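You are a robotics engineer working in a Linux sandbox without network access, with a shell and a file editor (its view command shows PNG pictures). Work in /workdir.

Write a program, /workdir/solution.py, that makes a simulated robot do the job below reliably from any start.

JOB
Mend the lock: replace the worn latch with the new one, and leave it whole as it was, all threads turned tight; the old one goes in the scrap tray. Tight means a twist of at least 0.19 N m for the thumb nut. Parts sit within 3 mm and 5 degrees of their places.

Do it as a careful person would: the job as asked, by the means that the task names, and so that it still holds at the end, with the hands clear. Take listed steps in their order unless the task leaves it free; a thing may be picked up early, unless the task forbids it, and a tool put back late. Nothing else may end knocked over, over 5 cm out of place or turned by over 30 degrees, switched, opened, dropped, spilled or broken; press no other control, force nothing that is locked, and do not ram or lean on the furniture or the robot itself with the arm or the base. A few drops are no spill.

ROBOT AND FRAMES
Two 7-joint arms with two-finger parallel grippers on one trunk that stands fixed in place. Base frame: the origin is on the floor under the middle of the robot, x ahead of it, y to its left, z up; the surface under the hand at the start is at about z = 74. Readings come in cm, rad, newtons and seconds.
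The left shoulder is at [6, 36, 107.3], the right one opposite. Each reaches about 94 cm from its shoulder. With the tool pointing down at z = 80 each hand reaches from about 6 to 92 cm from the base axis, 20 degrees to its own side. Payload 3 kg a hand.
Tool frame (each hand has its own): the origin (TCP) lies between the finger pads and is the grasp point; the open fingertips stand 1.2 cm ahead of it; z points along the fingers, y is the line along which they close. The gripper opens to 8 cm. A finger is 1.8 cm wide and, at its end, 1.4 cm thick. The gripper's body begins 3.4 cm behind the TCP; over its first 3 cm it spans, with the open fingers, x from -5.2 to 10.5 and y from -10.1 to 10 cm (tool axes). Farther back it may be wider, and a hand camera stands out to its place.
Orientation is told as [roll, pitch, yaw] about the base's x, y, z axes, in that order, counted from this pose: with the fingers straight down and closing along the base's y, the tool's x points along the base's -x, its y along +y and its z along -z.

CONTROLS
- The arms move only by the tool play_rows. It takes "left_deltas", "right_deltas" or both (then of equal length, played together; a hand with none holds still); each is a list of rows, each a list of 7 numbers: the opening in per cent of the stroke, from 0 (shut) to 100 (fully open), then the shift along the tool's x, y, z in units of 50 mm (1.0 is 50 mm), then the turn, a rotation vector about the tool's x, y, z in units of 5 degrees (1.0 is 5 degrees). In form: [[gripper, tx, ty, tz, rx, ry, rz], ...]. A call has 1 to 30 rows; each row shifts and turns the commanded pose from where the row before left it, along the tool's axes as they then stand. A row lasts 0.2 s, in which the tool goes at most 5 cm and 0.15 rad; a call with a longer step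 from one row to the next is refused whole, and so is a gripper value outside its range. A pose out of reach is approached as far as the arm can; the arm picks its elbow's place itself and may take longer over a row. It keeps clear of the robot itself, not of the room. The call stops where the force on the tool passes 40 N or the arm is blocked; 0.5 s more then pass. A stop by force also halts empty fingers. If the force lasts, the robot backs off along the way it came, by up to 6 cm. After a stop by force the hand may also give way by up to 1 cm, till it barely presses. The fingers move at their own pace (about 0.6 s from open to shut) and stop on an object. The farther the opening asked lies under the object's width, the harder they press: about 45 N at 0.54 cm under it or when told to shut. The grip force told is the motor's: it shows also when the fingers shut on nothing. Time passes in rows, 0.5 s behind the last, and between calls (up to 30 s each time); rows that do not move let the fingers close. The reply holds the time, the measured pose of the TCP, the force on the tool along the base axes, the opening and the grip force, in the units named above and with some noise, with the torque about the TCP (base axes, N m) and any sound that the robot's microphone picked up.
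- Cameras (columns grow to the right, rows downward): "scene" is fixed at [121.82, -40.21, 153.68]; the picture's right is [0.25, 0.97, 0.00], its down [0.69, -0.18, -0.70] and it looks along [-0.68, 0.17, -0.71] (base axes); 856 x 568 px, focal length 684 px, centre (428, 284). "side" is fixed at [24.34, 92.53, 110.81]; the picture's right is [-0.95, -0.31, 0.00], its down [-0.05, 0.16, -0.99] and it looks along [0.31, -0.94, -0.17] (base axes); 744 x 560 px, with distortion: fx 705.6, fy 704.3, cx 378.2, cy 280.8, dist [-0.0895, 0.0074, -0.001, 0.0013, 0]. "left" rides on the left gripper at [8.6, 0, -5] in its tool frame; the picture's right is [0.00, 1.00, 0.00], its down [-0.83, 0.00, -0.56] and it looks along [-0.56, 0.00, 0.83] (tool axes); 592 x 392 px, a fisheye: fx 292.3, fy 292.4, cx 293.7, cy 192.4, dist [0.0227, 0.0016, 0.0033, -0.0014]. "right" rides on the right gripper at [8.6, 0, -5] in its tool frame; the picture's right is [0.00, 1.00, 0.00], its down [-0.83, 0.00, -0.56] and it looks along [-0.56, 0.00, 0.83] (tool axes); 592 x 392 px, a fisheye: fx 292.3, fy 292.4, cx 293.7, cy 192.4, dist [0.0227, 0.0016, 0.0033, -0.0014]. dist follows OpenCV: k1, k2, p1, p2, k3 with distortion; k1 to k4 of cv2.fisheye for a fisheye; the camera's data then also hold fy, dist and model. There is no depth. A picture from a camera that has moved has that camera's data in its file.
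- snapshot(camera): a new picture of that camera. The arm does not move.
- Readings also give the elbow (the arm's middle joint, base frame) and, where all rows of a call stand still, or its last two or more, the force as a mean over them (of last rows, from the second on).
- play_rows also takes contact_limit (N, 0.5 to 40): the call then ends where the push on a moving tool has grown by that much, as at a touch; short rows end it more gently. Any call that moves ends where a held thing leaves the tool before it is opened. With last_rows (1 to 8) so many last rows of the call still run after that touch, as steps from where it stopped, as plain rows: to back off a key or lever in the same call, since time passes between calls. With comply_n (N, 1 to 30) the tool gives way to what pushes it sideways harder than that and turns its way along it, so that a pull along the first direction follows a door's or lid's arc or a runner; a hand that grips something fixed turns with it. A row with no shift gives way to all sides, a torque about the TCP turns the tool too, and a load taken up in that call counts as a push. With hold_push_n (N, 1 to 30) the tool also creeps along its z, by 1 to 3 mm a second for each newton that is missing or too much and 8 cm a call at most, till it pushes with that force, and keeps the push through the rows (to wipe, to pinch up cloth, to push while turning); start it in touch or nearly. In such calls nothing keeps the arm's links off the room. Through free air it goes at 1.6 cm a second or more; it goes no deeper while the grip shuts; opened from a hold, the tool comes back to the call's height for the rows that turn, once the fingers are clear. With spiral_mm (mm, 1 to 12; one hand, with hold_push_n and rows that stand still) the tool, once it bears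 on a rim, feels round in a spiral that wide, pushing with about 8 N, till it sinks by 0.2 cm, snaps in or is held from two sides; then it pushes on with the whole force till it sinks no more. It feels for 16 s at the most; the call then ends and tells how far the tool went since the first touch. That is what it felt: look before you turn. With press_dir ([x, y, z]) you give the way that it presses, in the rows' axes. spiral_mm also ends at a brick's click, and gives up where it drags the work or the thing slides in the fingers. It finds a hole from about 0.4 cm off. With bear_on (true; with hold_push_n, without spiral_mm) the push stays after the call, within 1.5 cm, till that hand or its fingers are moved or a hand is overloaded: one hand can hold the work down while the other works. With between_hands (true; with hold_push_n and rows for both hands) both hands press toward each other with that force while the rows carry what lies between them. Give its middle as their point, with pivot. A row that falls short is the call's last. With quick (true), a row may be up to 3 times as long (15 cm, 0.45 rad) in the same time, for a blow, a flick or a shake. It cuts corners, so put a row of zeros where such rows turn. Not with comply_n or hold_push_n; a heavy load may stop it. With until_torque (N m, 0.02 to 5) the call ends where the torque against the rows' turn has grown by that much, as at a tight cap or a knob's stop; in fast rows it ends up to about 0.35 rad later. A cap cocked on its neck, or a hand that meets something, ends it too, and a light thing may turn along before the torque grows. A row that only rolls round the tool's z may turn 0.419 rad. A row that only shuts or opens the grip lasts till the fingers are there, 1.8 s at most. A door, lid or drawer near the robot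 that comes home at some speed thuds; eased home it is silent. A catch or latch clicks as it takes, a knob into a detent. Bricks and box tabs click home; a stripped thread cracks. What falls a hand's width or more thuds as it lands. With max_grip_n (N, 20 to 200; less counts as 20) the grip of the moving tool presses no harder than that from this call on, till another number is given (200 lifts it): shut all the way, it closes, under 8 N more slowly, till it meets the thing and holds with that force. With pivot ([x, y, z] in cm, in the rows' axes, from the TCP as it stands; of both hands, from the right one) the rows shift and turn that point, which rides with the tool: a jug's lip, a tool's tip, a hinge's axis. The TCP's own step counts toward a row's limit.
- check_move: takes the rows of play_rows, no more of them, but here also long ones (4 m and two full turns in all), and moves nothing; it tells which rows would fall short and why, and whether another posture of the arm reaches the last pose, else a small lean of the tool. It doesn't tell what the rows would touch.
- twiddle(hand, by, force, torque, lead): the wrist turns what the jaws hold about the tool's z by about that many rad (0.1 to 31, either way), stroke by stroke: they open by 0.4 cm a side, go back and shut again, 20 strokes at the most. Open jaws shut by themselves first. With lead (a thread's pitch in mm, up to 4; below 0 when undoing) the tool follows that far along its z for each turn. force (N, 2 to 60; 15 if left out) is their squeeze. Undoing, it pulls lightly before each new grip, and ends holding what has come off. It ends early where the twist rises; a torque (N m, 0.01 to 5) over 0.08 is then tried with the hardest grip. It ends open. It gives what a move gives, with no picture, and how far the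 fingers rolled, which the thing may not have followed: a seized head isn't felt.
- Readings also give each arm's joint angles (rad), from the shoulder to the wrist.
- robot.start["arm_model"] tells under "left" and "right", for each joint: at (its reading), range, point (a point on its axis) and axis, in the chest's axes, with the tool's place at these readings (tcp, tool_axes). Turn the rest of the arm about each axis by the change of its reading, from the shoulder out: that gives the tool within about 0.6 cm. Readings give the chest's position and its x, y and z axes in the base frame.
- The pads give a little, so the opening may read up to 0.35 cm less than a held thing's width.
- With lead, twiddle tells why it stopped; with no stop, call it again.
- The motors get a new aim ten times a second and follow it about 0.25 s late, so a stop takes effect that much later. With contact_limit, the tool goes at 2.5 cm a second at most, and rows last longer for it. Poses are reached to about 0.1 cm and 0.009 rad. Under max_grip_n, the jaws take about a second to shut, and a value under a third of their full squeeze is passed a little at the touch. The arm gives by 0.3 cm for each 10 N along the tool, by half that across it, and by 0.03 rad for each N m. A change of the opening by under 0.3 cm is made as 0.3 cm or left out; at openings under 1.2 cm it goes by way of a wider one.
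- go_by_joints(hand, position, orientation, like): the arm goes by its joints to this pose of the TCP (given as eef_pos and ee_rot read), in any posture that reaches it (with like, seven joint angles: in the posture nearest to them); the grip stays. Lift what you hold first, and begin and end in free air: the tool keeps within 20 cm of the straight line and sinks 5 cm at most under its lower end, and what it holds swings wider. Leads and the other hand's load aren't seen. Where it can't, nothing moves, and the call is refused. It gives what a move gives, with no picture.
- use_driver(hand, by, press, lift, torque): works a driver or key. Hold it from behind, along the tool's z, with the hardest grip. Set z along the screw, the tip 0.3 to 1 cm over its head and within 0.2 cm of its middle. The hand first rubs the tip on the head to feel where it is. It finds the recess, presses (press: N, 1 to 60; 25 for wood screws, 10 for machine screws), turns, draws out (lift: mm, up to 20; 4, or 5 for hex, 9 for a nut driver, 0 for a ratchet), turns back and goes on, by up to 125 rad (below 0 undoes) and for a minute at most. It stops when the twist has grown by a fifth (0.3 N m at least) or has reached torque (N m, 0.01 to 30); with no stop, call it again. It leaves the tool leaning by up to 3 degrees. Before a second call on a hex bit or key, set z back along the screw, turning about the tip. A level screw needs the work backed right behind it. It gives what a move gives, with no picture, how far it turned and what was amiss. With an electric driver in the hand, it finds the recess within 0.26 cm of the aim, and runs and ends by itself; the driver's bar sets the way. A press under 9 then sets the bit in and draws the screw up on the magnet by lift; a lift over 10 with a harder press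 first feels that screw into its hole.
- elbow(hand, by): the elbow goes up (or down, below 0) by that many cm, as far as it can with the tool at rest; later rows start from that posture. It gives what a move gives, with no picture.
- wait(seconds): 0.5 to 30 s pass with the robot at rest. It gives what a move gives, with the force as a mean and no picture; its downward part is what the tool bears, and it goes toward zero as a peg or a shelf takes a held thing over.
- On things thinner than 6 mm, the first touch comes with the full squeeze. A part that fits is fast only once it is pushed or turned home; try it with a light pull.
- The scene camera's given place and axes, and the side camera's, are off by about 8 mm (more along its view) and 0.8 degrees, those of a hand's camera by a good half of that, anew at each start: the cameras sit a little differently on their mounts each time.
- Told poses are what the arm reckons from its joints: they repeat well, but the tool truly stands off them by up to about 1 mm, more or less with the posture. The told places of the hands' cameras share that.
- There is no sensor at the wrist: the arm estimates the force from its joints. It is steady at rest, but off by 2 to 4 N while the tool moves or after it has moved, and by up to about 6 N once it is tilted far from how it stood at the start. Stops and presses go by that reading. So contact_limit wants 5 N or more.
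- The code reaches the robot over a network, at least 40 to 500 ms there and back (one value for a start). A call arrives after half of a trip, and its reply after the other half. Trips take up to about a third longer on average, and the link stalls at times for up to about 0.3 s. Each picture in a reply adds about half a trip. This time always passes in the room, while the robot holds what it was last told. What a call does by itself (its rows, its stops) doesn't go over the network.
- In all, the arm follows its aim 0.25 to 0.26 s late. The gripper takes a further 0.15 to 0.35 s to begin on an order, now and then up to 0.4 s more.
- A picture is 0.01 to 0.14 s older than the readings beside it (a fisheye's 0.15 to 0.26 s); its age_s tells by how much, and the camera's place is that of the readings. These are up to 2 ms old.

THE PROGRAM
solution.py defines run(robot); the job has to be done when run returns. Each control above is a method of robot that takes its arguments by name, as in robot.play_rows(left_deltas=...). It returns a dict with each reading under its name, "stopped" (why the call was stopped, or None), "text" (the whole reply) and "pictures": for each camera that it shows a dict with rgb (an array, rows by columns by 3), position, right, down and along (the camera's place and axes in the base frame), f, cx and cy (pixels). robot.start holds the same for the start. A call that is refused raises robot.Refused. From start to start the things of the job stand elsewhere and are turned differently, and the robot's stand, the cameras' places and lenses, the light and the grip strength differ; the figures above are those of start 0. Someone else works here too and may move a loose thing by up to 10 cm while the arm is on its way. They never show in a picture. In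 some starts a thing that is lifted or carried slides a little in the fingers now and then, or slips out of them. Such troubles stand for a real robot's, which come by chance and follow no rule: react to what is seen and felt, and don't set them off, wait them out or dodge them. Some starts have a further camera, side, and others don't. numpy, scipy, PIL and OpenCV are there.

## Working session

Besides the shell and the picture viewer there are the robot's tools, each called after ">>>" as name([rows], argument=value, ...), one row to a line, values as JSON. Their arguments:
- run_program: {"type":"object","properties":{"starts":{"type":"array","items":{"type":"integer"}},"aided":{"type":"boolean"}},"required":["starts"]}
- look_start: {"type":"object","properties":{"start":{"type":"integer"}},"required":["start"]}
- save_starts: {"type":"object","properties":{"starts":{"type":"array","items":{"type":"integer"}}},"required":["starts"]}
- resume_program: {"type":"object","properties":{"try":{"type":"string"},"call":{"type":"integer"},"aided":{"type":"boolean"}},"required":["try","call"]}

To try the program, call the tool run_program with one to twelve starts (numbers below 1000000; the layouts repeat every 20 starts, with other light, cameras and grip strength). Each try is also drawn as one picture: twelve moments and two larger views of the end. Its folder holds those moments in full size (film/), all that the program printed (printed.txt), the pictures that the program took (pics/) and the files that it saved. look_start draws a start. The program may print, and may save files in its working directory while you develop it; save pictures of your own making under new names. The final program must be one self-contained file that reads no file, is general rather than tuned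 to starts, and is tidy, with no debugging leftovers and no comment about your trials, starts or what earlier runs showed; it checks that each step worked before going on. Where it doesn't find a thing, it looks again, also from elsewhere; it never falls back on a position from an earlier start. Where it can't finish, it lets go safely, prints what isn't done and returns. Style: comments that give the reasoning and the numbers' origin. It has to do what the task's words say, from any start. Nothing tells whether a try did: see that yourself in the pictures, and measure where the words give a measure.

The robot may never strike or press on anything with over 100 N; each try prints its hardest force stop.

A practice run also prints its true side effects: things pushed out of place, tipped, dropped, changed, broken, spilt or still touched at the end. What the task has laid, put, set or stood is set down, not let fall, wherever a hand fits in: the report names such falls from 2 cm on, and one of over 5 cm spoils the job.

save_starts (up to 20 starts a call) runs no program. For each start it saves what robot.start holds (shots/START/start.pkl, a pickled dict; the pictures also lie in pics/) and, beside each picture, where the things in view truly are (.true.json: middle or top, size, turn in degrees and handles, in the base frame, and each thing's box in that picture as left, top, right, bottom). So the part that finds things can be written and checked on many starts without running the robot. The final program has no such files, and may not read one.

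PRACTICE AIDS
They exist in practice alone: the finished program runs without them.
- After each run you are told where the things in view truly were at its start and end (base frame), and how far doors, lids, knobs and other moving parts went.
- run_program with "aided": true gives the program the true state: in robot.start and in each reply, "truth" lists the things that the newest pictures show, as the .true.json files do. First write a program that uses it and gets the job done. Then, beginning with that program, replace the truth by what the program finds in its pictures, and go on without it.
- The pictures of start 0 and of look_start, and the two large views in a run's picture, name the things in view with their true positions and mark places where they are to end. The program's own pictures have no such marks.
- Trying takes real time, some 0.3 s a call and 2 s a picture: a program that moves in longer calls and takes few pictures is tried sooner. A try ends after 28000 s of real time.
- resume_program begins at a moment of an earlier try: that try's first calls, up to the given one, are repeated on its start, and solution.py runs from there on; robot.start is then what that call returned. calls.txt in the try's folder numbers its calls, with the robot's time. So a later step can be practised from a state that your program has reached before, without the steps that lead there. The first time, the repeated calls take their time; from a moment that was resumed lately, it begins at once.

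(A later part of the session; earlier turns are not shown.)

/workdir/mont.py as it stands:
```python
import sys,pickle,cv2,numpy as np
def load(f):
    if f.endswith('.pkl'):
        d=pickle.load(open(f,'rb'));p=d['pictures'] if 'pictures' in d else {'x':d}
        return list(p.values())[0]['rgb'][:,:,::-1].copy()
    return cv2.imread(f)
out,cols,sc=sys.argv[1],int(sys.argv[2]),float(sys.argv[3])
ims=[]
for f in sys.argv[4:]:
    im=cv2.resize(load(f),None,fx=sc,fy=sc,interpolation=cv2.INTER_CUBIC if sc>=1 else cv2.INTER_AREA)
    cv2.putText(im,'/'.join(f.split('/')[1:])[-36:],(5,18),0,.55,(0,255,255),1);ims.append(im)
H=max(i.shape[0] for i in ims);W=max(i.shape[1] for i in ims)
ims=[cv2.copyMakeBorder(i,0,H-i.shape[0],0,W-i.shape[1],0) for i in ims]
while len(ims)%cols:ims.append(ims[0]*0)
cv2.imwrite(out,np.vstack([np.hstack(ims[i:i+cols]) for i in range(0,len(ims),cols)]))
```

View /workdir/v/a.png

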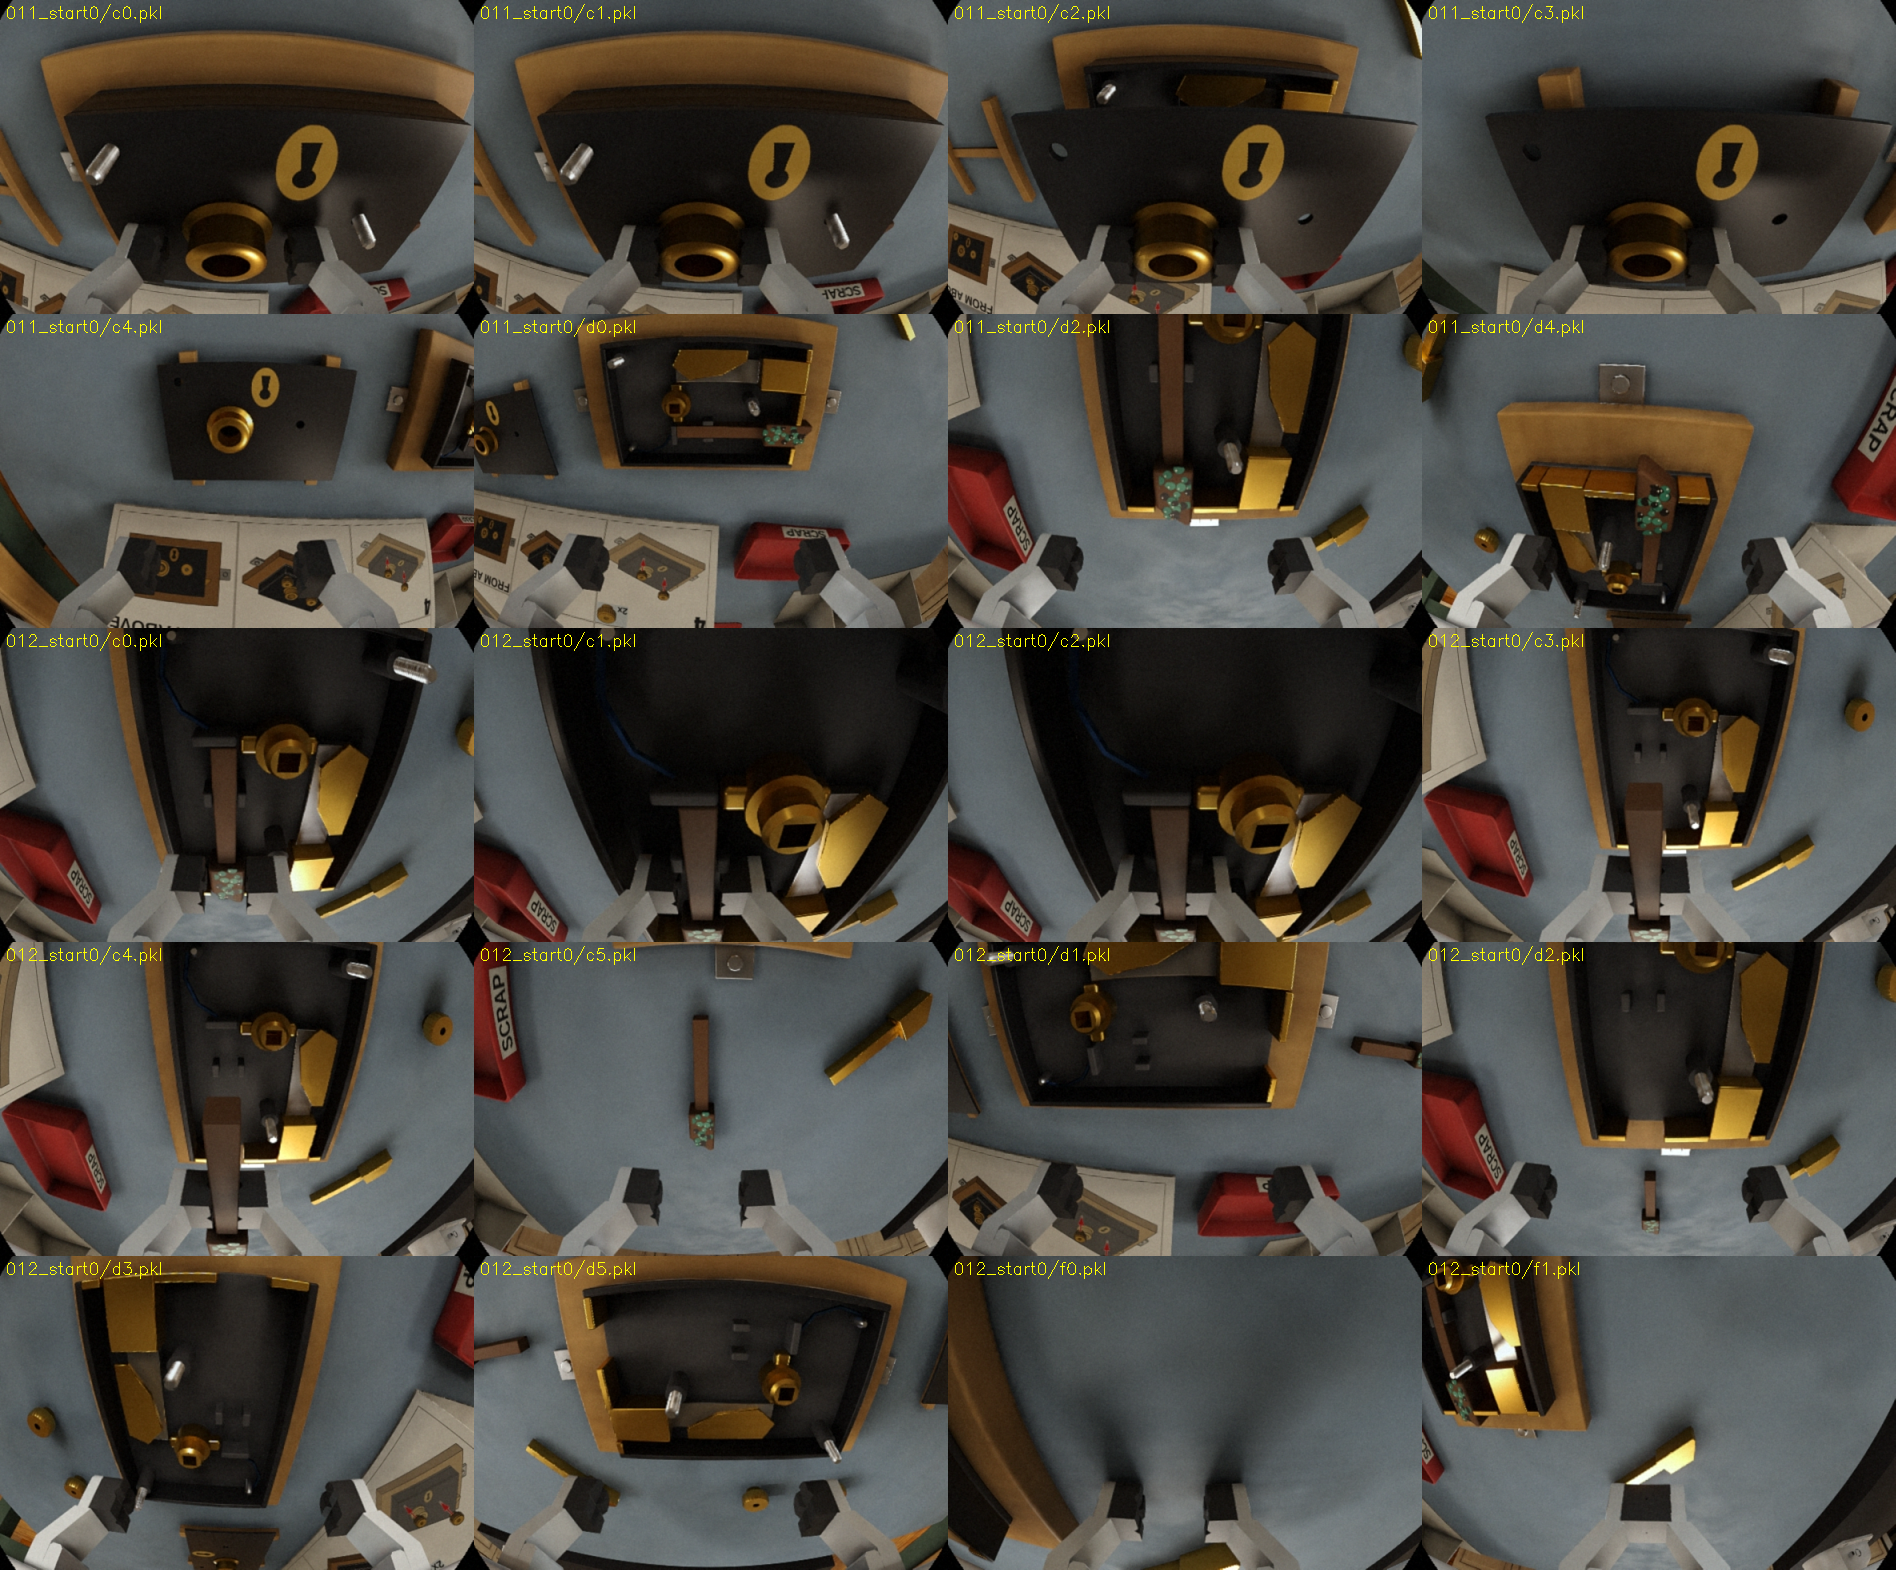

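```bash
cd /workdir && for r in 010 011 008 009 007; do echo ==== $r; sed -n '/^def settle/,$p' runs/${r}_start0/solution.py | tail -n +5; done; cut -c1-220 runs/010_start0/printed.txt | head -70
```

```text
==== 010
def undo(a,xy,park):
    z=79.75
    a.go([*xy,85],rot(yaw=-.6),grip=45);settle(a,[*xy,z+1],rot(yaw=-.6));settle(a,[*xy,z],rot(yaw=-.6));brief(a,'start','thumb')
    for i in range(14):
        a.jaws(0,max_grip_n=200)
        if i==0:
            for j in range(3): spin(a,-.2,step=.05);brief(a,' break','thumb')
            spin(a,-3.6,-.167,tail=2)
        else:
            spin(a,0,-.1);spin(a,-4.2,-.067,tail=2)
        brief(a,'turn','thumb' if i<2 else None)
        if i>=7:
            z0=a.pose()[0][2]
            spin(a,0,-.2,tail=2);brief(a,'pull')
            if a.pose()[0][2]-z0>.14:break
            spin(a,0,.2)
        spin(a,0,.1);a.jaws(45);spin(a,4.2)
    a.go(a.pose()[0]+[0,0,4],step=1);brief(a,'off','thumb')
    a.go([*xy,85],rot(yaw=1.5));a.go([*park,85],rot());a.go([*park,76.5]);a.go([*park,74.5],step=.2,contact_limit=5);brief(a,'set');a.jaws(45);a.go([*park,85])
def run(robot):
    a=Arm(robot,'right');a.grip=45
    undo(a,(63.6,-17.6),(50,-24));undo(a,(60.2,-27),(50,-33))
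    a.go([63,-21,90],rot(),grip=100);a.snap('c0');a.go([64,-21,85],rot());a.snap('c1');a.go([64,-21,85],rot(yaw=1.57));a.snap('c2')
==== 011
def run(robot):
    a=Arm(robot,'right');a.grip=60
    a.go([64,-23.3,84],rot());settle(a,[64,-23.3,81],rot());a.go([64,-23.3,79.9],step=.3,contact_limit=6);brief(a,'at');a.snap('c0')
    a.jaws(0,max_grip_n=200);brief(a,'grip','cover');a.snap('c1')
    a.go([64,-23.3,82],step=.2,contact_limit=15);brief(a,'lift','cover')
    a.go([64,-23.3,86],step=1);a.last=robot.wait(seconds=.5);brief(a,'up','cover');a.snap('c2')
    a.go([67,-47.8,86],step=2);a.go([67,-47.8,78]);brief(a,'over','cover');a.snap('c3')
    a.go([67,-47.8,76],step=.2,contact_limit=6);brief(a,'down','cover');a.jaws(70);a.go([67,-47.8,88]);a.snap('c4');brief(a,'left','cover')
    a.grip=100
    a.go([66,-21,90],rot());a.snap('d0');a.go([69,-19,84],rot());a.snap('d1');a.go([66,-15,83],rot(yaw=1.57));a.snap('d2');a.go([66,-21,83],rot(yaw=-1.5));a.snap('d3')
    a.go([66,-14,82],rot(yaw=-1.5));a.snap('d4');a.go([64,-19,85],rot(yaw=1));a.go([62,-19,84],rot(yaw=3.14));a.snap('d5');a.go([64,-19,85],rot(yaw=1.57))
==== 008
def run(robot):
    a=Arm(robot,'right');a.grip=45
    z=80.3
    a.go([60.2,-27,z],rot(yaw=2.0));settle(a,[60.2,-27,z],rot(yaw=0));brief(a,'start','thumb')
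    for i in range(8):
        a.jaws(0,max_grip_n=200);brief(a,'grip')
        spin(a,0,-.1);spin(a,-1.2,-.02,tail=2);brief(a,'turn','thumb')
        z0=a.pose()[0][2]
        spin(a,0,-.2,tail=2);brief(a,'pull')
        if a.pose()[0][2]-z0>.14:break
        spin(a,0,.3);a.jaws(45);spin(a,1.2)
    a.go(a.pose()[0]+[0,0,1.5],step=.5);brief(a,'off','thumb');a.snap('c0')
    settle(a,[60.2,-27,82],rot(yaw=3.5))
    a.go([60.2,-27,79.5],step=.2,contact_limit=5);brief(a,'down','thumb');a.snap('c1')
    spin(a,0,.1,tail=2);brief(a,'press')
    for i in range(14):
        spin(a,4.2,.067,tail=0,until_torque=.12);brief(a,'in','thumb')
        if a.last['stopped']:break
        a.jaws(45);spin(a,-4.2);a.jaws(0);brief(a,' g')
    for tq in (.1,.2,.3,.4,.5):
        a.jaws(45);settle(a,[60.2,-27,79.8],rot(yaw=2));a.jaws(0);brief(a,'grip','thumb')
        spin(a,1.0,0,step=.03,until_torque=tq);brief(a,'tq %s'%tq,'thumb')
    a.jaws(45)
==== 009
def tz(a,n=5):
    v=[]
    for i in range(n):
        a.last=a.r.wait(seconds=.5);v.append(a.last['right_ft_torque'][2])
    print('    tz',v)
def run(robot):
    a=Arm(robot,'right');a.grip=45
    z=80.25
    a.go([60.22,-27,z],rot(yaw=2.0));settle(a,[60.22,-27,z],rot(yaw=3.4));brief(a,'start','thumb');tz(a,8)
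    for i in range(14):
        a.jaws(0,max_grip_n=200)
        spin(a,4.2,.067,tail=0,until_torque=.25);brief(a,'in','thumb')
        if a.last['stopped']:tz(a);break
        a.jaws(45);spin(a,-4.2)
    for tq in (.2,.25,.3,.4,.5,.7):
        a.jaws(45);settle(a,[60.22,-27,79.75],rot(yaw=2));a.jaws(0);brief(a,'grip','thumb')
        spin(a,.8,0,step=.03,until_torque=tq);brief(a,'tq %s'%tq,'thumb');extra(a.last);tz(a)
    a.jaws(45)
    for tq in (.15,.2,.25,.3,.4):
        a.jaws(45);settle(a,[60.22,-27,79.75],rot(yaw=1));a.jaws(0);brief(a,'grip','thumb')
        spin(a,-.3,0,step=.02,until_torque=tq);brief(a,'undo tq %s'%tq,'thumb');tz(a,3)
    a.jaws(45)
==== 007
start 8.6 [63.59, -17.59, 79.7] [0.002, -0.004, -0.605] F [0.8, 0.3, 0.7] T [-0.1, 0.14, -0.05] w 3.6 0.0  [([63.6, -17.6, 79.2], -90.0, 0), ([60.2, -27.0, 79.2], -90.0, 0)]
 break 11.5 [63.6, -17.56, 79.74] [0.002, -0.003, -0.405] F [3.0, 3.5, 0.7] T [-0.05, 0.11, -0.14] w 2.52 44.8  [([63.6, -17.6, 79.2], -78.0, 0), ([60.2, -27.0, 79.2], -90.0, 0)]
 break 13.1 [63.6, -17.56, 79.74] [0.002, -0.003, -0.206] F [1.3, 3.7, -0.4] T [-0.16, 0.13, -0.07] w 2.52 44.6  [([63.6, -17.6, 79.2], -67.0, 0), ([60.2, -27.0, 79.2], -90.0, 0)]
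 break 14.8 [63.6, -17.57, 79.75] [0.002, -0.004, -0.009] F [2.3, 3.3, -0.1] T [-0.15, 0.23, -0.06] w 2.52 45.7  [([63.6, -17.6, 79.2], -56.0, 0), ([60.2, -27.0, 79.2], -90.0, 0)]
turn 17.9 [63.67, -17.59, 79.82] [0.002, 0.002, -2.681] F [6.39, 4.23, -2.52] T [-0.23, 0.04, -0.1] w 2.51 44.7  [([63.6, -17.6, 79.3], 151.0, 0), ([60.2, -27.0, 79.2], -90.0, 0)]
turn 29.7 [63.62, -17.62, 79.93] [0.002, -0.002, -2.691] F [1.29, 0.96, -1.04] T [-0.22, 0.01, 0.05] w 2.5 45.2  [([63.6, -17.6, 79.3], 33.0, 0), ([60.2, -27.0, 79.2], -90.0, 0)]
turn 41.5 [63.64, -17.59, 80.02] [0.0, 0.005, -2.693] F [1.76, 2.4, -0.52] T [-0.32, 0.15, -0.05] w 2.47 44.5  
turn 53.0 [63.67, -17.58, 80.18] [0.002, 0.004, -2.681] F [6.13, 5.01, -2.21] T [-0.25, 0.26, 0.01] w 2.47 45.0  
turn 63.8 [63.65, -17.58, 80.23] [0.0, 0.005, -2.684] F [6.25, 3.63, 0.45] T [-0.28, 0.16, -0.04] w 2.47 45.1  
turn 75.5 [63.59, -17.62, 80.33] [0.002, 0.002, -2.69] F [1.37, 1.6, -0.05] T [-0.19, 0.0, -0.14] w 2.47 45.1  
turn 87.5 [63.63, -17.62, 80.46] [0.0, 0.004, -2.686] F [1.12, 1.35, -1.09] T [-0.19, 0.03, -0.06] w 2.47 44.6  
turn 98.3 [63.65, -17.59, 80.54] [0.002, 0.004, -2.686] F [5.9, 2.32, 0.15] T [-0.01, 0.23, 0.0] w 2.47 44.8  
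pull 99.6 [63.65, -17.59, 80.54] [0.002, 0.002, -2.686] F [7.8, 3.25, -4.58] T [-0.03, 0.22, -0.01] w 2.47 45.3  
turn 111.2 [63.61, -17.6, 80.76] [0.003, 0.0, -2.693] F [0.84, 0.42, 0.58] T [-0.15, 0.13, -0.1] w 2.47 44.5  
pull 112.4 [63.59, -17.6, 80.98] [0.003, 0.0, -2.695] F [1.11, 0.85, 1.1] T [-0.18, 0.22, -0.04] w 2.47 45.7  
off 113.9 [63.56, -17.66, 84.98] [0.001, 0.0, -2.685] F [0.8, 0.9, 0.1] T [-0.19, 0.11, -0.08] w 2.47 44.5  [([63.6, -17.6, 84.1], -78.0, 0), ([60.2, -27.0, 79.2], -90.0, 0)]
STOP stopped in row 6 (right hand): the force on the tool changed by as much as was asked; the commanded pose now lies on the row's line, as far along as the tool got
set 124.7 [50.03, -24.01, 75.76] [-0.004, 0.002, -0.007] F [0.6, 0.5, 0.0] T [-0.36, 0.11, -0.12] w 2.47 45.0 stopped in row 6 (right hand): the force on the tool changed 
start 134.4 [60.16, -26.92, 79.85] [-0.002, 0.0, -0.594] F [0.7, 1.2, -0.1] T [-0.22, 0.03, -0.04] w 3.58 0.1  [([50.0, -24.0, 74.9], 75.0, 0), ([60.2, -27.0, 79.2], -90.0, 0)]
 break 137.3 [60.15, -26.96, 79.84] [-0.002, 0.0, -0.4] F [1.0, -0.3, 0.4] T [-0.18, 0.2, 0.0] w 2.52 44.9  [([50.0, -24.0, 74.9], 75.0, 0), ([60.2, -27.0, 79.2], -79.0, 0)]
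 break 139.0 [60.14, -26.97, 79.84] [-0.002, 0.0, -0.199] F [1.1, 0.1, 0.9] T [-0.22, 0.17, -0.02] w 2.52 45.9  [([50.0, -24.0, 74.9], 75.0, 0), ([60.2, -27.0, 79.2], -67.0, 0)]
 break 140.6 [60.16, -26.96, 79.81] [-0.002, 0.0, 0.002] F [0.3, 0.4, 3.1] T [-0.17, 0.29, -0.01] w 2.52 44.7  [([50.0, -24.0, 74.9], 75.0, 0), ([60.2, -27.0, 79.2], -56.0, 0)]
turn 143.7 [60.3, -26.97, 79.9] [0.004, -0.006, -2.675] F [3.67, -0.85, -3.73] T [-0.25, -0.01, -0.08] w 2.52 45.4  [([50.0, -24.0, 74.9], 75.0, 0), ([60.2, -27.0, 79.3], 151.0, 0)]
turn 154.9 [60.23, -26.99, 79.94] [0.002, -0.003, -2.675] F [3.82, -0.26, -4.42] T [-0.19, 0.11, -0.15] w 2.51 44.7  [([50.0, -24.0, 74.9], 75.0, 0), ([60.2, -27.0, 79.3], 33.0, 0)]
turn 166.8 [60.22, -27.01, 80.06] [0.0, -0.004, -2.68] F [1.43, 2.17, -3.32] T [-0.43, 0.11, -0.1] w 2.5 45.1  
turn 178.6 [60.23, -27.01, 80.23] [0.004, -0.003, -2.681] F [-0.01, -0.15, -2.74] T [-0.15, 0.11, 0.01] w 2.47 45.1  
turn 189.6 [60.33, -26.95, 80.25] [0.004, -0.003, -2.677] F [3.58, -0.65, -2.65] T [0.06, -0.06, -0.05] w 2.47 45.5  
turn 199.7 [60.26, -26.99, 80.43] [0.004, 0.0, -2.678] F [3.46, 0.22, -3.54] T [-0.21, 0.11, -0.14] w 2.47 45.1  
turn 210.8 [60.22, -27.01, 80.51] [0.002, -0.002, -2.682] F [0.62, 0.28, -3.54] T [-0.18, 0.07, -0.12] w 2.47 45.5  
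turn 222.6 [60.24, -27.0, 80.62] [0.004, -0.002, -2.679] F [3.03, 0.47, -5.33] T [-0.15, 0.1, -0.2] w 2.47 45.6  
pull 223.8 [60.24, -27.0, 80.62] [0.004, -0.002, -2.679] F [4.92, 1.08, -10.6] T [-0.13, 0.09, -0.22] w 2.47 45.0  
turn 237.3 [60.22, -27.01, 80.77] [-0.002, 0.002, -2.683] F [0.81, 0.11, 0.04] T [-0.11, 0.18, -0.04] w 2.47 45.1  
pull 238.5 [60.23, -26.96, 81.03] [-0.002, 0.002, -2.683] F [0.2, 0.21, -0.43] T [-0.14, 0.22, -0.08] w 2.47 45.2  
off 240.0 [60.15, -26.96, 85.03] [-0.002, 0.002, -2.683] F [0.9, -0.8, -1.6] T [-0.07, 0.11, -0.17] w 2.47 45.3  [([50.0, -24.0, 74.9], 75.0, 0), ([60.1, -26.9, 84.1], -78.0, 0)]
STOP stopped in row 6 (right hand): the force on the tool changed by as much as was asked; the commanded pose now lies on the row's line, as far along as the tool got
set 250.4 [50.01, -32.95, 75.81] [0.002, 0.002, -0.007] F [1.6, 0.4, 0.2] T [-0.17, 0.24, -0.13] w 2.47 45.2 stopped in row 6 (right hand): the force on the tool changed 
```

```bash
cd /workdir && python3 -c "
import pickle,pprint
d=pickle.load(open('shots/0/start.pkl','rb'))
print(list(d))
pprint.pprint(d['arm_model'],width=200)
print(d['text'])
for k,p in d['pictures'].items(): print(k,{a:(b if a!='rgb' else b.shape) for a,b in p.items()})
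"; cut -c1-260 runs/011_start0/printed.txt | head -40;  cut -c1-260 runs/012_start0/printed.txt | head -40
```

```text
['stopped', 'text', 'time_s', 'left_eef_pos', 'left_ee_rot', 'left_force', 'left_ft_torque', 'left_grip_width', 'left_gripper_force', 'left_joint angles', 'left_elbow', 'right_eef_pos', 'right_ee_rot', 'right_force', 'right_ft_torque', 'right_grip_width', 'right_gripper_force', 'right_joint angles', 'right_elbow', 'chest position', 'chest axes', 'pictures', 'arm_model']
{'left': {'at': [0.55589, -0.2721, 0.15272, 2.33508, 0.04643, 1.07722, 0.68155],
          'axis': [[0.0, 0.0, -1.0], [0.5277, 0.8494, 0.0], [0.2283, -0.1418, -0.9632], [0.646, 0.7623, 0.0409], [-0.6838, 0.5541, 0.4748], [0.6295, 0.777, 0.0], [0.0008, -0.0007, 1.0]],
          'point': [[6.0, 36.0, 0.0], [6.0, 36.0, 0.0], [-1.21, 40.48, 30.44], [4.8, 35.27, 32.63], [33.85, 11.23, 21.65], [33.85, 11.23, 21.65], [40.68, 5.7, 10.94]],
          'range': [[-2.86234, 2.86234], [-1.72788, 1.72788], [-2.86234, 2.86234], [0.10472, 3.03687], [-2.86234, 2.86234], [-0.57596, 3.12414], [-3.64774, 2.07694]],
          'slides': [False, False, False, False, False, False, False],
          'tcp': [40.67, 5.71, 0.94],
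          'tool_axes': [[-1.0, -0.0006, 0.0008], [-0.0006, 1.0, 0.0007], [-0.0008, 0.0007, -1.0]]},
 'right': {'at': [-0.037, -0.2515, 0.0082, 2.35061, 0.00227, 1.04249, -0.03037],
           'axis': [[0.0, 0.0, 1.0], [0.0371, 0.9993, 0.0], [-0.2486, 0.0092, 0.9686], [0.0291, 0.9996, -0.0021], [0.8632, -0.0262, -0.5042], [0.0302, 0.9995, -0.0002], [0.0, -0.0002, -1.0]],
           'point': [[6.0, -36.0, 0.0], [6.0, -36.0, 0.0], [-1.86, -35.71, 30.61], [6.13, -35.94, 32.66], [43.44, -37.05, 20.42], [43.44, -37.05, 20.42], [52.23, -37.31, 9.72]],
           'range': [[-2.86234, 2.86234], [-1.72788, 1.72788], [-2.86234, 2.86234], [0.10472, 3.03687], [-2.86234, 2.86234], [-0.57596, 3.12414], [-3.64774, 2.07694]],
           'slides': [False, False, False, False, False, False, False],
           'tcp': [52.23, -37.32, -0.28],
           'tool_axes': [[-1.0, -0.0001, 0.0], [-0.0001, 1.0, -0.0002], [0.0, -0.0002, -1.0]]}}
time_s: 0.0
left_eef_pos: [40.67, 5.72, 108.26]
left_ee_rot: [0.0, 0.0, 0.0]
left_force: [0.0, 0.0, 0.0]
left_ft_torque: [0.0, 0.0, 0.0]
left_grip_width: 8.0
left_gripper_force: 0.0
left_joint angles: [0.555, -0.272, 0.152, 2.335, 0.047, 1.077, 0.681]
left_elbow: [4.81, 35.29, 139.93]
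right_eef_pos: [52.23, -37.31, 107.02]
right_ee_rot: [0.0, 0.0, 0.0]
right_force: [0.0, 0.0, 0.0]
right_ft_torque: [0.0, 0.0, 0.0]
right_grip_width: 8.0
right_gripper_force: 0.1
right_joint angles: [-0.037, -0.251, 0.009, 2.351, 0.002, 1.042, -0.03]
right_elbow: [6.11, -35.9, 140.0]
chest position: [-0.0, 0.01, 107.29]
chest axes: [[1.0, 0.0, 0.0], [0.0, 1.0, 0.0], [0.0, 0.0, 1.0]]
scene {'position': array([121.82, -40.21, 153.68]), 'right': array([0.2473, 0.9689, 0.    ]), 'down': array([ 0.6894, -0.1759, -0.7027]), 'along': array([-0.6809,  0.1738, -0.7115]), 'f': 683.5, 'cx': 428.0, 'cy': 284.0, 'age_s': 0.066, 'rgb': (568, 856, 3)}
right {'position': array([ 43.6 , -37.39, 111.96]), 'right': array([-1.4e-03,  1.0e+00,  2.0e-04]), 'down': array([0.8264, 0.0011, 0.5631]), 'along': array([ 0.5631,  0.001 , -0.8264]), 'f': 292.3, 'cx': 293.7, 'cy': 192.4, 'fy': 292.4, 'dist': array([ 0.0227,  0.0016,  0.0033, -0.0014]), 'model': 'fisheye', 'age_s': 0.248, 'rgb': (392, 592, 3)}
left {'position': array([ 32.08,   5.69, 113.31]), 'right': array([-0.0023,  1.    ,  0.0013]), 'down': array([0.8269, 0.0012, 0.5624]), 'along': array([ 0.5624,  0.0023, -0.8269]), 'f': 292.3, 'cx': 293.7, 'cy': 192.4, 'fy': 292.4, 'dist': array([ 0.0227,  0.0016,  0.0033, -0.0014]), 'model': 'fisheye', 'age_s': 0.24, 'rgb': (392, 592, 3)}
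side {'position': array([ 24.34,  92.53, 110.81]), 'right': array([-0.9493, -0.3144,  0.    ]), 'down': array([-0.0529,  0.1597, -0.9857]), 'along': array([ 0.3099, -0.9357, -0.1683]), 'f': 705.6, 'cx': 378.2, 'cy': 280.8, 'fy': 704.3, 'dist': array([-0.0895,  0.0074, -0.001 ,  0.0013,  0.    ]), 'model': 'radial', 'age_s': 0.051, 'rgb': (560, 744, 3)}
at 267.4 [63.97, -23.22, 79.84] [-0.002, -0.002, -0.004] F [1.0, 0.7, -0.3] T [-0.15, 0.23, -0.15] w 4.8 0.0  
grip 268.9 [63.97, -23.22, 79.86] [-0.002, -0.002, -0.004] F [0.9, 0.92, -0.13] T [0.1, 0.27, -0.04] w 2.88 45.1  [([64.0, -21.0, 79.0], -90.0, 0), ([67.0, -45.5, 74.6], -90.0, 0)]
lift 272.2 [63.99, -23.39, 81.91] [0.002, -0.002, -0.005] F [0.4, 0.1, -4.0] T [-0.2, -0.01, -0.03] w 2.88 45.3  [([64.0, -21.2, 81.0], -90.0, 0), ([67.0, -45.5, 74.6], -90.0, 0)]
up 275.2 [63.95, -23.27, 85.99] [0.002, -0.002, -0.003] F [1.73, 1.25, -2.88] T [-0.35, 0.25, -0.11] w 2.88 44.6  [([64.0, -21.1, 85.1], -90.0, 0), ([67.0, -45.5, 74.6], -90.0, 0)]
over 280.2 [67.06, -47.94, 78.05] [0.002, -0.004, -0.003] F [0.2, 0.7, -2.2] T [-0.35, -0.04, 0.0] w 2.88 45.2  [([67.0, -45.7, 77.1], -90.0, 0), ([67.0, -45.5, 74.6], -90.0, 0)]
STOP stopped in row 8 (right hand): the force on the tool changed by as much as was asked; the commanded pose now lies on the row's line, as far along as the tool got
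down 282.9 [66.97, -47.82, 77.08] [0.0, -0.004, -0.003] F [1.3, -0.1, -1.5] T [-0.23, 0.2, -0.12] w 2.88 45.3 stopped in row 8 (right hand): the force on the tool changed [([67.0, -45.6, 76.2], -90.0, 0), ([67.0, -45.5, 74.6], -90.0, 0)]
left 286.1 [67.05, -47.81, 87.96] [0.003, 0.002, -0.004] F [0.7, 0.8, 0.3] T [-0.23, 0.18, -0.18] w 5.58 0.0  [([67.0, -45.6, 76.2], -90.0, 0), ([67.0, -45.5, 74.6], -90.0, 0)]
STOP stopped in row 11 (right hand): the force on the tool changed by as much as was asked; the commanded pose now lies on the row's line, as far along as the tool got
table 319.1 [51.95, -13.97, 75.26] [0.0, 0.0, 1.567] F [0.5, 0.6, 1.7] T [-0.17, 0.15, 0.07] w 2.39 0.0 stopped in row 11 (right hand): the force on the tool change 
20 323.4 [52.03, -13.97, 84.94] [0.0, 0.0, 1.567] F [0.06, 0.71, 0.05] T [-0.31, 0.01, -0.21] w 1.6 0.1  
at 331.8 [66.31, -19.4, 77.53] [0.005, 0.002, 1.569] F [1.8, -0.1, 1.2] T [-0.07, 0.23, -0.11] w 1.6 0.1  [([66.2, -17.8, 77.0], -90.0, 0)]
grip 333.2 [66.29, -19.41, 77.54] [0.005, 0.0, 1.569] F [0.82, -0.08, 1.3] T [-0.17, 0.28, -0.01] w 0.95 45.0  [([66.2, -17.8, 77.1], -90.0, 0)]
lift 336.9 [66.16, -19.37, 80.05] [0.005, 0.002, 1.569] F [1.9, 1.3, -0.4] T [-0.33, 0.28, -0.06] w 0.95 45.0  [([66.1, -17.8, 79.5], -90.0, 0)]
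up 339.9 [66.21, -19.44, 84.99] [0.005, 0.002, 1.569] F [1.23, 0.0, -1.12] T [-0.22, 0.14, -0.12] w 0.95 45.5  [([66.2, -17.8, 84.5], -90.0, 0)]
up 351.0 [66.21, -19.44, 85.0] [0.005, 0.002, 1.569] F [1.29, -0.02, -1.19] T [-0.22, 0.14, -0.1] w 0.95 44.8  [([66.2, -17.8, 84.5], -90.0, 0)]
STOP stopped in row 12 (right hand): the force on the tool changed by as much as was asked; the commanded pose now lies on the row's line, as far along as the tool got
down 358.4 [66.11, -1.93, 75.34] [0.005, 0.002, 1.569] F [-0.4, 0.8, -0.5] T [-0.26, 0.09, 0.04] w 0.95 45.2 stopped in row 12 (right hand): the force on the tool change [([66.1, -0.3, 74.9], -90.0, 0)]
left 361.3 [65.91, -2.06, 84.96] [0.005, 0.002, 1.569] F [1.1, 1.3, -0.4] T [-0.34, 0.13, -0.12] w 3.14 0.1  [([66.1, -0.3, 74.8], -90.0, 0)]
```

```bash
cd /workdir && cut -c1-250 runs/009_start0/printed.txt | grep -v '^STOP' | sed 's/stopped in row/row/' | cut -c1-235; cut -c1-200 runs/008_start0/printed.txt | grep -v '^STOP' | sed -n 8,22p
```

```text
start 540.1 [60.23, -26.95, 80.29] [-0.002, 0.002, -2.89] F [0.4, 0.6, 0.2] T [-0.19, 0.17, -0.08] w 3.61 0.1  [([52.0, -22.0, 74.9], 157.0, 0), ([60.2, -27.0, 79.7], -162.0, 0)]
    tz [-0.07, -0.07, -0.06, -0.07, -0.08, -0.07, -0.08, -0.08]
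in 553.5 [60.26, -26.99, 80.2] [-0.003, -0.003, -0.817] F [3.6, 1.3, -0.3] T [-0.19, 0.35, -0.13] w 2.52 44.9  [([52.0, -22.0, 74.9], 157.0, 0), ([60.2, -27.0, 79.7], -43.0, 0)]
in 562.3 [60.25, -27.0, 80.15] [0.004, -0.002, -0.813] F [0.2, 1.9, 2.7] T [-0.34, 0.21, -0.02] w 2.52 44.9  [([52.0, -22.0, 74.9], 157.0, 0), ([60.2, -27.0, 79.6], 76.0, 0)]
in 570.7 [60.25, -26.99, 79.97] [0.002, 0.0, -0.815] F [0.7, 1.9, -0.2] T [-0.33, 0.21, -0.09] w 2.51 45.0  [([52.0, -22.0, 74.9], 157.0, 0), ([60.2, -27.0, 79.5], -164.0, 0)]
in 579.3 [60.23, -26.99, 79.88] [0.0, -0.004, -0.812] F [0.0, 0.9, 2.9] T [-0.28, 0.26, -0.02] w 2.51 44.7  [([52.0, -22.0, 74.9], 157.0, 0), ([60.2, -27.0, 79.5], -45.0, 0)]
in 587.5 [60.26, -27.01, 79.76] [0.002, 0.0, -0.81] F [0.4, 2.1, 0.0] T [-0.17, 0.22, -0.14] w 2.51 44.7  [([52.0, -22.0, 74.9], 157.0, 0), ([60.2, -27.0, 79.4], 74.0, 0)]
in 595.7 [60.26, -27.01, 79.66] [0.002, 0.0, -0.812] F [-0.9, 2.8, 1.1] T [-0.13, 0.06, -0.12] w 2.54 44.5  [([52.0, -22.0, 74.9], 157.0, 0), ([60.2, -27.0, 79.3], -167.0, 0)]
in 603.9 [60.27, -27.03, 79.55] [0.0, 0.0, -0.815] F [4.6, 2.1, -0.9] T [-0.4, 0.33, 0.0] w 2.54 44.4  [([52.0, -22.0, 74.9], 157.0, 0), ([60.2, -27.0, 79.3], -48.0, 0)]
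in 613.1 [60.22, -26.99, 79.54] [0.0, 0.0, 0.723] F [0.0, 1.0, 2.0] T [-0.34, 0.01, -0.04] w 2.54 45.0 row 8 (right hand): the torque grew by the amount [([52.0, -22.0, 74.9], 157.0, 0), ([60.2, -27.0, 79.2], 159.0, 0)]
    tz [-0.05, -0.04, -0.07, -0.03, -0.03]
grip 625.3 [60.24, -26.97, 79.74] [0.004, 0.0, 2.0] F [2.12, 1.13, -0.38] T [-0.26, 0.33, -0.09] w 2.47 45.3  [([52.0, -22.0, 74.9], 157.0, 0), ([60.2, -27.0, 79.2], 160.0, 0)]
tq 0.2 632.3 [60.25, -26.97, 79.72] [0.002, -0.006, 1.204] F [1.0, 0.9, 1.2] T [-0.41, 0.22, -0.06] w 2.47 45.4  [([52.0, -22.0, 74.9], 157.0, 0), ([60.2, -27.0, 79.2], 114.0, 0)]
   >> []
    tz [-0.09, -0.09, -0.08, -0.07, -0.07]
grip 644.3 [60.26, -27.06, 79.81] [-0.005, -0.005, 1.997] F [1.7, 0.78, -0.85] T [-0.28, 0.23, -0.03] w 2.52 44.8  [([52.0, -22.0, 74.9], 157.0, 0), ([60.2, -27.0, 79.2], 114.0, 0)]
tq 0.25 652.1 [60.19, -27.06, 79.8] [0.0, -0.002, 1.204] F [-0.4, 1.2, 1.2] T [-0.43, 0.03, 0.1] w 2.52 45.1  [([52.0, -22.0, 74.9], 157.0, 0), ([60.2, -27.0, 79.2], 72.0, 0)]
   >> []
    tz [-0.1, 0.0, -0.14, -0.12, -0.18]
grip 664.3 [60.21, -26.97, 79.72] [0.0, 0.006, 2.004] F [-0.67, -0.35, 1.55] T [-0.3, 0.28, -0.09] w 2.47 44.7  [([52.0, -22.0, 74.9], 157.0, 0), ([60.2, -27.0, 79.2], 73.0, 0)]
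tq 0.3 665.6 [60.22, -26.98, 79.72] [0.0, 0.005, 1.981] F [3.8, 1.1, -0.4] T [-0.29, 0.5, -0.17] w 2.47 45.3 row 3 (right hand): the torque grew by the amount [([52.0, -22.0, 74.9], 157.0, 0), ([60.2, -27.0, 79.2], 70.0, 0)]
   >> ['row 3 (right hand): the torque grew by the amount asked; the commanded pose is now the measured one']
    tz [-0.12, -0.04, -0.04, -0.06, -0.1]
grip 676.6 [60.24, -27.0, 79.73] [0.0, -0.003, 2.002] F [1.71, 1.03, 0.47] T [-0.2, 0.08, 0.05] w 2.47 45.4  [([52.0, -22.0, 74.9], 157.0, 0), ([60.2, -27.0, 79.2], 70.0, 0)]
tq 0.4 678.3 [60.23, -26.99, 79.73] [0.0, -0.004, 1.946] F [2.4, 0.9, 0.5] T [-0.32, 0.23, -0.17] w 2.47 44.8 row 3 (right hand): the torque grew by the amount [([52.0, -22.0, 74.9], 157.0, 0), ([60.2, -27.0, 79.2], 68.0, 0)]
   >> ['row 3 (right hand): the torque grew by the amount asked; the commanded pose is now the measured one']
    tz [0.05, -0.06, 0.04, 0.06, -0.03]
grip 687.6 [60.23, -26.98, 79.72] [0.0, -0.003, 1.997] F [1.14, -0.45, -0.71] T [-0.05, 0.14, 0.03] w 2.47 45.2  [([52.0, -22.0, 74.9], 157.0, 0), ([60.2, -27.0, 79.2], 68.0, 0)]
tq 0.5 695.9 [60.23, -26.98, 79.71] [0.0, -0.002, 1.213] F [0.9, 0.9, -0.9] T [-0.3, 0.03, 0.46] w 2.5 44.4  [([52.0, -22.0, 74.9], 157.0, 0), ([60.2, -27.0, 79.2], 59.0, 0)]
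   >> []
    tz [0.27, 0.1, 0.08, 0.15, 0.1]
grip 707.8 [60.21, -26.99, 79.74] [0.0, 0.005, 2.0] F [0.73, 0.83, 0.71] T [-0.33, 0.37, -0.13] w 2.52 45.6  [([52.0, -22.0, 74.9], 157.0, 0), ([60.2, -27.0, 79.2], 58.0, 0)]
tq 0.7 715.7 [60.2, -27.01, 79.73] [0.0, 0.0, 1.213] F [2.3, 1.0, -0.4] T [-0.41, 0.06, 0.2] w 2.47 44.8  [([52.0, -22.0, 74.9], 157.0, 0), ([60.2, -27.0, 79.2], 57.0, 0)]
   >> []
    tz [0.13, 0.0, 0.17, 0.03, -0.01]
grip 727.5 [60.23, -26.96, 79.75] [-0.002, 0.007, 0.995] F [1.49, 0.64, 0.03] T [-0.12, 0.51, 0.02] w 2.52 45.7  [([52.0, -22.0, 74.9], 157.0, 0), ([60.2, -27.0, 79.2], 56.0, 0)]
undo tq 0.15 728.7 [60.23, -26.97, 79.75] [0.0, 0.007, 1.007] F [0.7, 0.4, 1.2] T [-0.1, 0.55, 0.04] w 2.52 45.0 row 2 (right hand): the torque grew by the amount [([52.0, -22.0, 74.9], 157.0, 0), ([60.2, -27.0, 79.2], 56.0, 0)]
    tz [-0.02, -0.17, -0.06]
grip 735.7 [60.22, -26.98, 79.75] [0.002, -0.002, 1.0] F [1.11, 0.77, 0.94] T [-0.2, 0.3, -0.3] w 2.52 45.3  [([52.0, -22.0, 74.9], 157.0, 0), ([60.2, -27.0, 79.2], 56.0, 0)]
undo tq 0.2 737.0 [60.22, -26.98, 79.75] [0.0, 0.0, 1.014] F [-0.8, 0.5, 2.7] T [-0.22, 0.28, 0.03] w 2.52 44.9 row 2 (right hand): the torque grew by the amount [([52.0, -22.0, 74.9], 157.0, 0), ([60.2, -27.0, 79.2], 56.0, 0)]
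    tz [-0.13, -0.1, -0.25]
grip 744.1 [60.22, -26.98, 79.74] [0.0, -0.002, 0.995] F [1.19, 0.9, 1.61] T [-0.36, -0.06, -0.08] w 2.52 44.3  [([52.0, -22.0, 74.9], 157.0, 0), ([60.2, -27.0, 79.2], 57.0, 0)]
undo tq 0.25 745.5 [60.22, -26.98, 79.75] [0.0, 0.0, 1.018] F [3.0, 1.2, 0.1] T [-0.4, 0.06, -0.06] w 2.52 44.2 row 3 (right hand): the torque grew by the amount [([52.0, -22.0, 74.9], 157.0, 0), ([60.2, -27.0, 79.2], 57.0, 0)]
    tz [-0.17, -0.09, -0.09]
grip 752.2 [60.22, -26.98, 79.74] [0.0, -0.002, 0.998] F [0.74, 0.94, 0.64] T [-0.39, -0.21, -0.11] w 2.52 44.8  [([52.0, -22.0, 74.9], 157.0, 0), ([60.2, -27.0, 79.2], 57.0, 0)]
undo tq 0.3 758.7 [60.21, -27.01, 79.76] [0.0, 0.0, 1.251] F [0.9, 0.5, 1.3] T [-0.07, 0.32, -0.03] w 2.47 45.0 row 14 (right hand): the torque grew by the amoun [([52.0, -22.0, 74.9], 157.0, 0), ([60.2, -27.0, 79.2], 57.0, 0)]
    tz [-0.12, -0.17, -0.04]
grip 767.3 [60.23, -26.99, 79.75] [-0.002, 0.004, 1.002] F [0.7, 1.45, 0.2] T [-0.26, 0.21, -0.12] w 2.52 44.6  [([52.0, -22.0, 74.9], 157.0, 0), ([60.2, -27.0, 79.2], 57.0, 0)]
undo tq 0.4 773.5 [60.21, -27.05, 79.77] [0.0, 0.003, 1.288] F [3.5, 0.7, -1.3] T [-0.32, 0.44, -0.19] w 2.47 45.2 row 15 (right hand): the torque grew by the amoun [([52.0, -22.0, 74.9], 157.0, 0), ([60.2, -27.0, 79.2], 58.0, 0)]
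    tz [-0.24, -0.23, -0.23]
grip 417.2 [60.16, -26.99, 80.37] [0.009, -0.003, 0.007] F [1.2, 2.41, 0.3] T [-0.18, 0.23, -0.12] w 2.5 45.5  
turn 419.7 [60.2, -27.03, 80.41] [0.004, -0.004, 1.206] F [1.85, 0.93, -2.61] T [-0.14, 0.27, -0.08] w 2.47 44.7  [([52.0, -22.0, 74.9], 157.0, 0), ([60.2, -27.0, 79.8], 116.0, 0)]
pull 421.2 [60.2, -27.03, 80.41] [0.004, -0.004, 1.206] F [2.67, 1.62, -7.08] T [-0.12, 0.27, -0.07] w 2.47 44.8  
grip 425.8 [60.18, -26.99, 80.39] [0.009, -0.004, 0.001] F [0.54, 1.8, 0.41] T [-0.17, 0.14, -0.03] w 2.52 44.8  
turn 429.1 [60.21, -27.02, 80.42] [0.003, -0.004, 1.202] F [1.41, 0.77, -3.06] T [-0.32, 0.11, 0.05] w 2.52 45.0  [([52.0, -22.0, 74.9], 157.0, 0), ([60.2, -27.0, 79.8], -175.0, 0)]
pull 430.6 [60.21, -27.02, 80.42] [0.003, -0.004, 1.202] F [2.5, 1.51, -8.46] T [-0.32, 0.11, 0.06] w 2.52 44.6  
grip 435.5 [60.14, -27.0, 80.42] [0.007, -0.004, 0.002] F [1.69, 0.79, 0.65] T [-0.24, 0.25, -0.04] w 2.52 44.9  
turn 438.7 [60.18, -27.07, 80.44] [0.002, -0.004, 1.203] F [1.84, 1.12, -4.64] T [-0.28, 0.18, -0.08] w 2.51 45.0  [([52.0, -22.0, 74.9], 157.0, 0), ([60.2, -27.0, 79.8], -106.0, 0)]
pull 440.2 [60.18, -27.07, 80.44] [0.002, -0.003, 1.201] F [2.67, 2.15, -9.97] T [-0.29, 0.15, -0.09] w 2.51 45.2  
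grip 445.7 [60.18, -26.98, 80.47] [0.009, 0.002, 0.002] F [-0.06, 0.4, 0.38] T [-0.23, 0.08, -0.02] w 2.47 44.9  
turn 448.2 [60.17, -27.03, 80.55] [0.002, -0.003, 1.203] F [1.22, 0.38, -0.31] T [-0.15, 0.16, -0.16] w 2.47 44.5  [([52.0, -22.0, 74.9], 157.0, 0), ([60.2, -27.0, 79.9], -37.0, 0)]
pull 449.6 [60.2, -27.04, 80.69] [0.002, -0.003, 1.203] F [0.66, -0.47, 0.76] T [-0.1, 0.18, -0.18] w 2.47 45.6  
off 450.9 [60.16, -27.01, 82.23] [0.002, -0.003, 1.203] F [0.7, 1.6, 0.2] T [-0.21, 0.13, -0.09] w 2.47 45.7  [([52.0, -22.0, 74.9], 157.0, 0), ([60.1, -27.0, 81.5], -37.0, 0)]
down 459.7 [60.24, -26.98, 80.5] [0.005, -0.002, -2.778] F [0.6, 0.3, -0.1] T [-0.17, 0.11, -0.17] w 2.47 45.1 stopped in row 9 (right hand): the force on the tool changed [([52.0, -22.0, 74.9], 157.0
press 461.4 [60.24, -26.98, 80.5] [0.005, -0.002, -2.778] F [-0.16, 0.1, 2.4] T [-0.17, 0.14, -0.17] w 2.47 45.6  
```

```bash
cd /workdir && python3 mont.py v/a.png 4 0.56 shots/{1,3,4,7,10,11,14,19}/pics/*scene.png $(ls shots/*/pics/*side.png | sed -n '2,5p')
```

```text
(no output)
```

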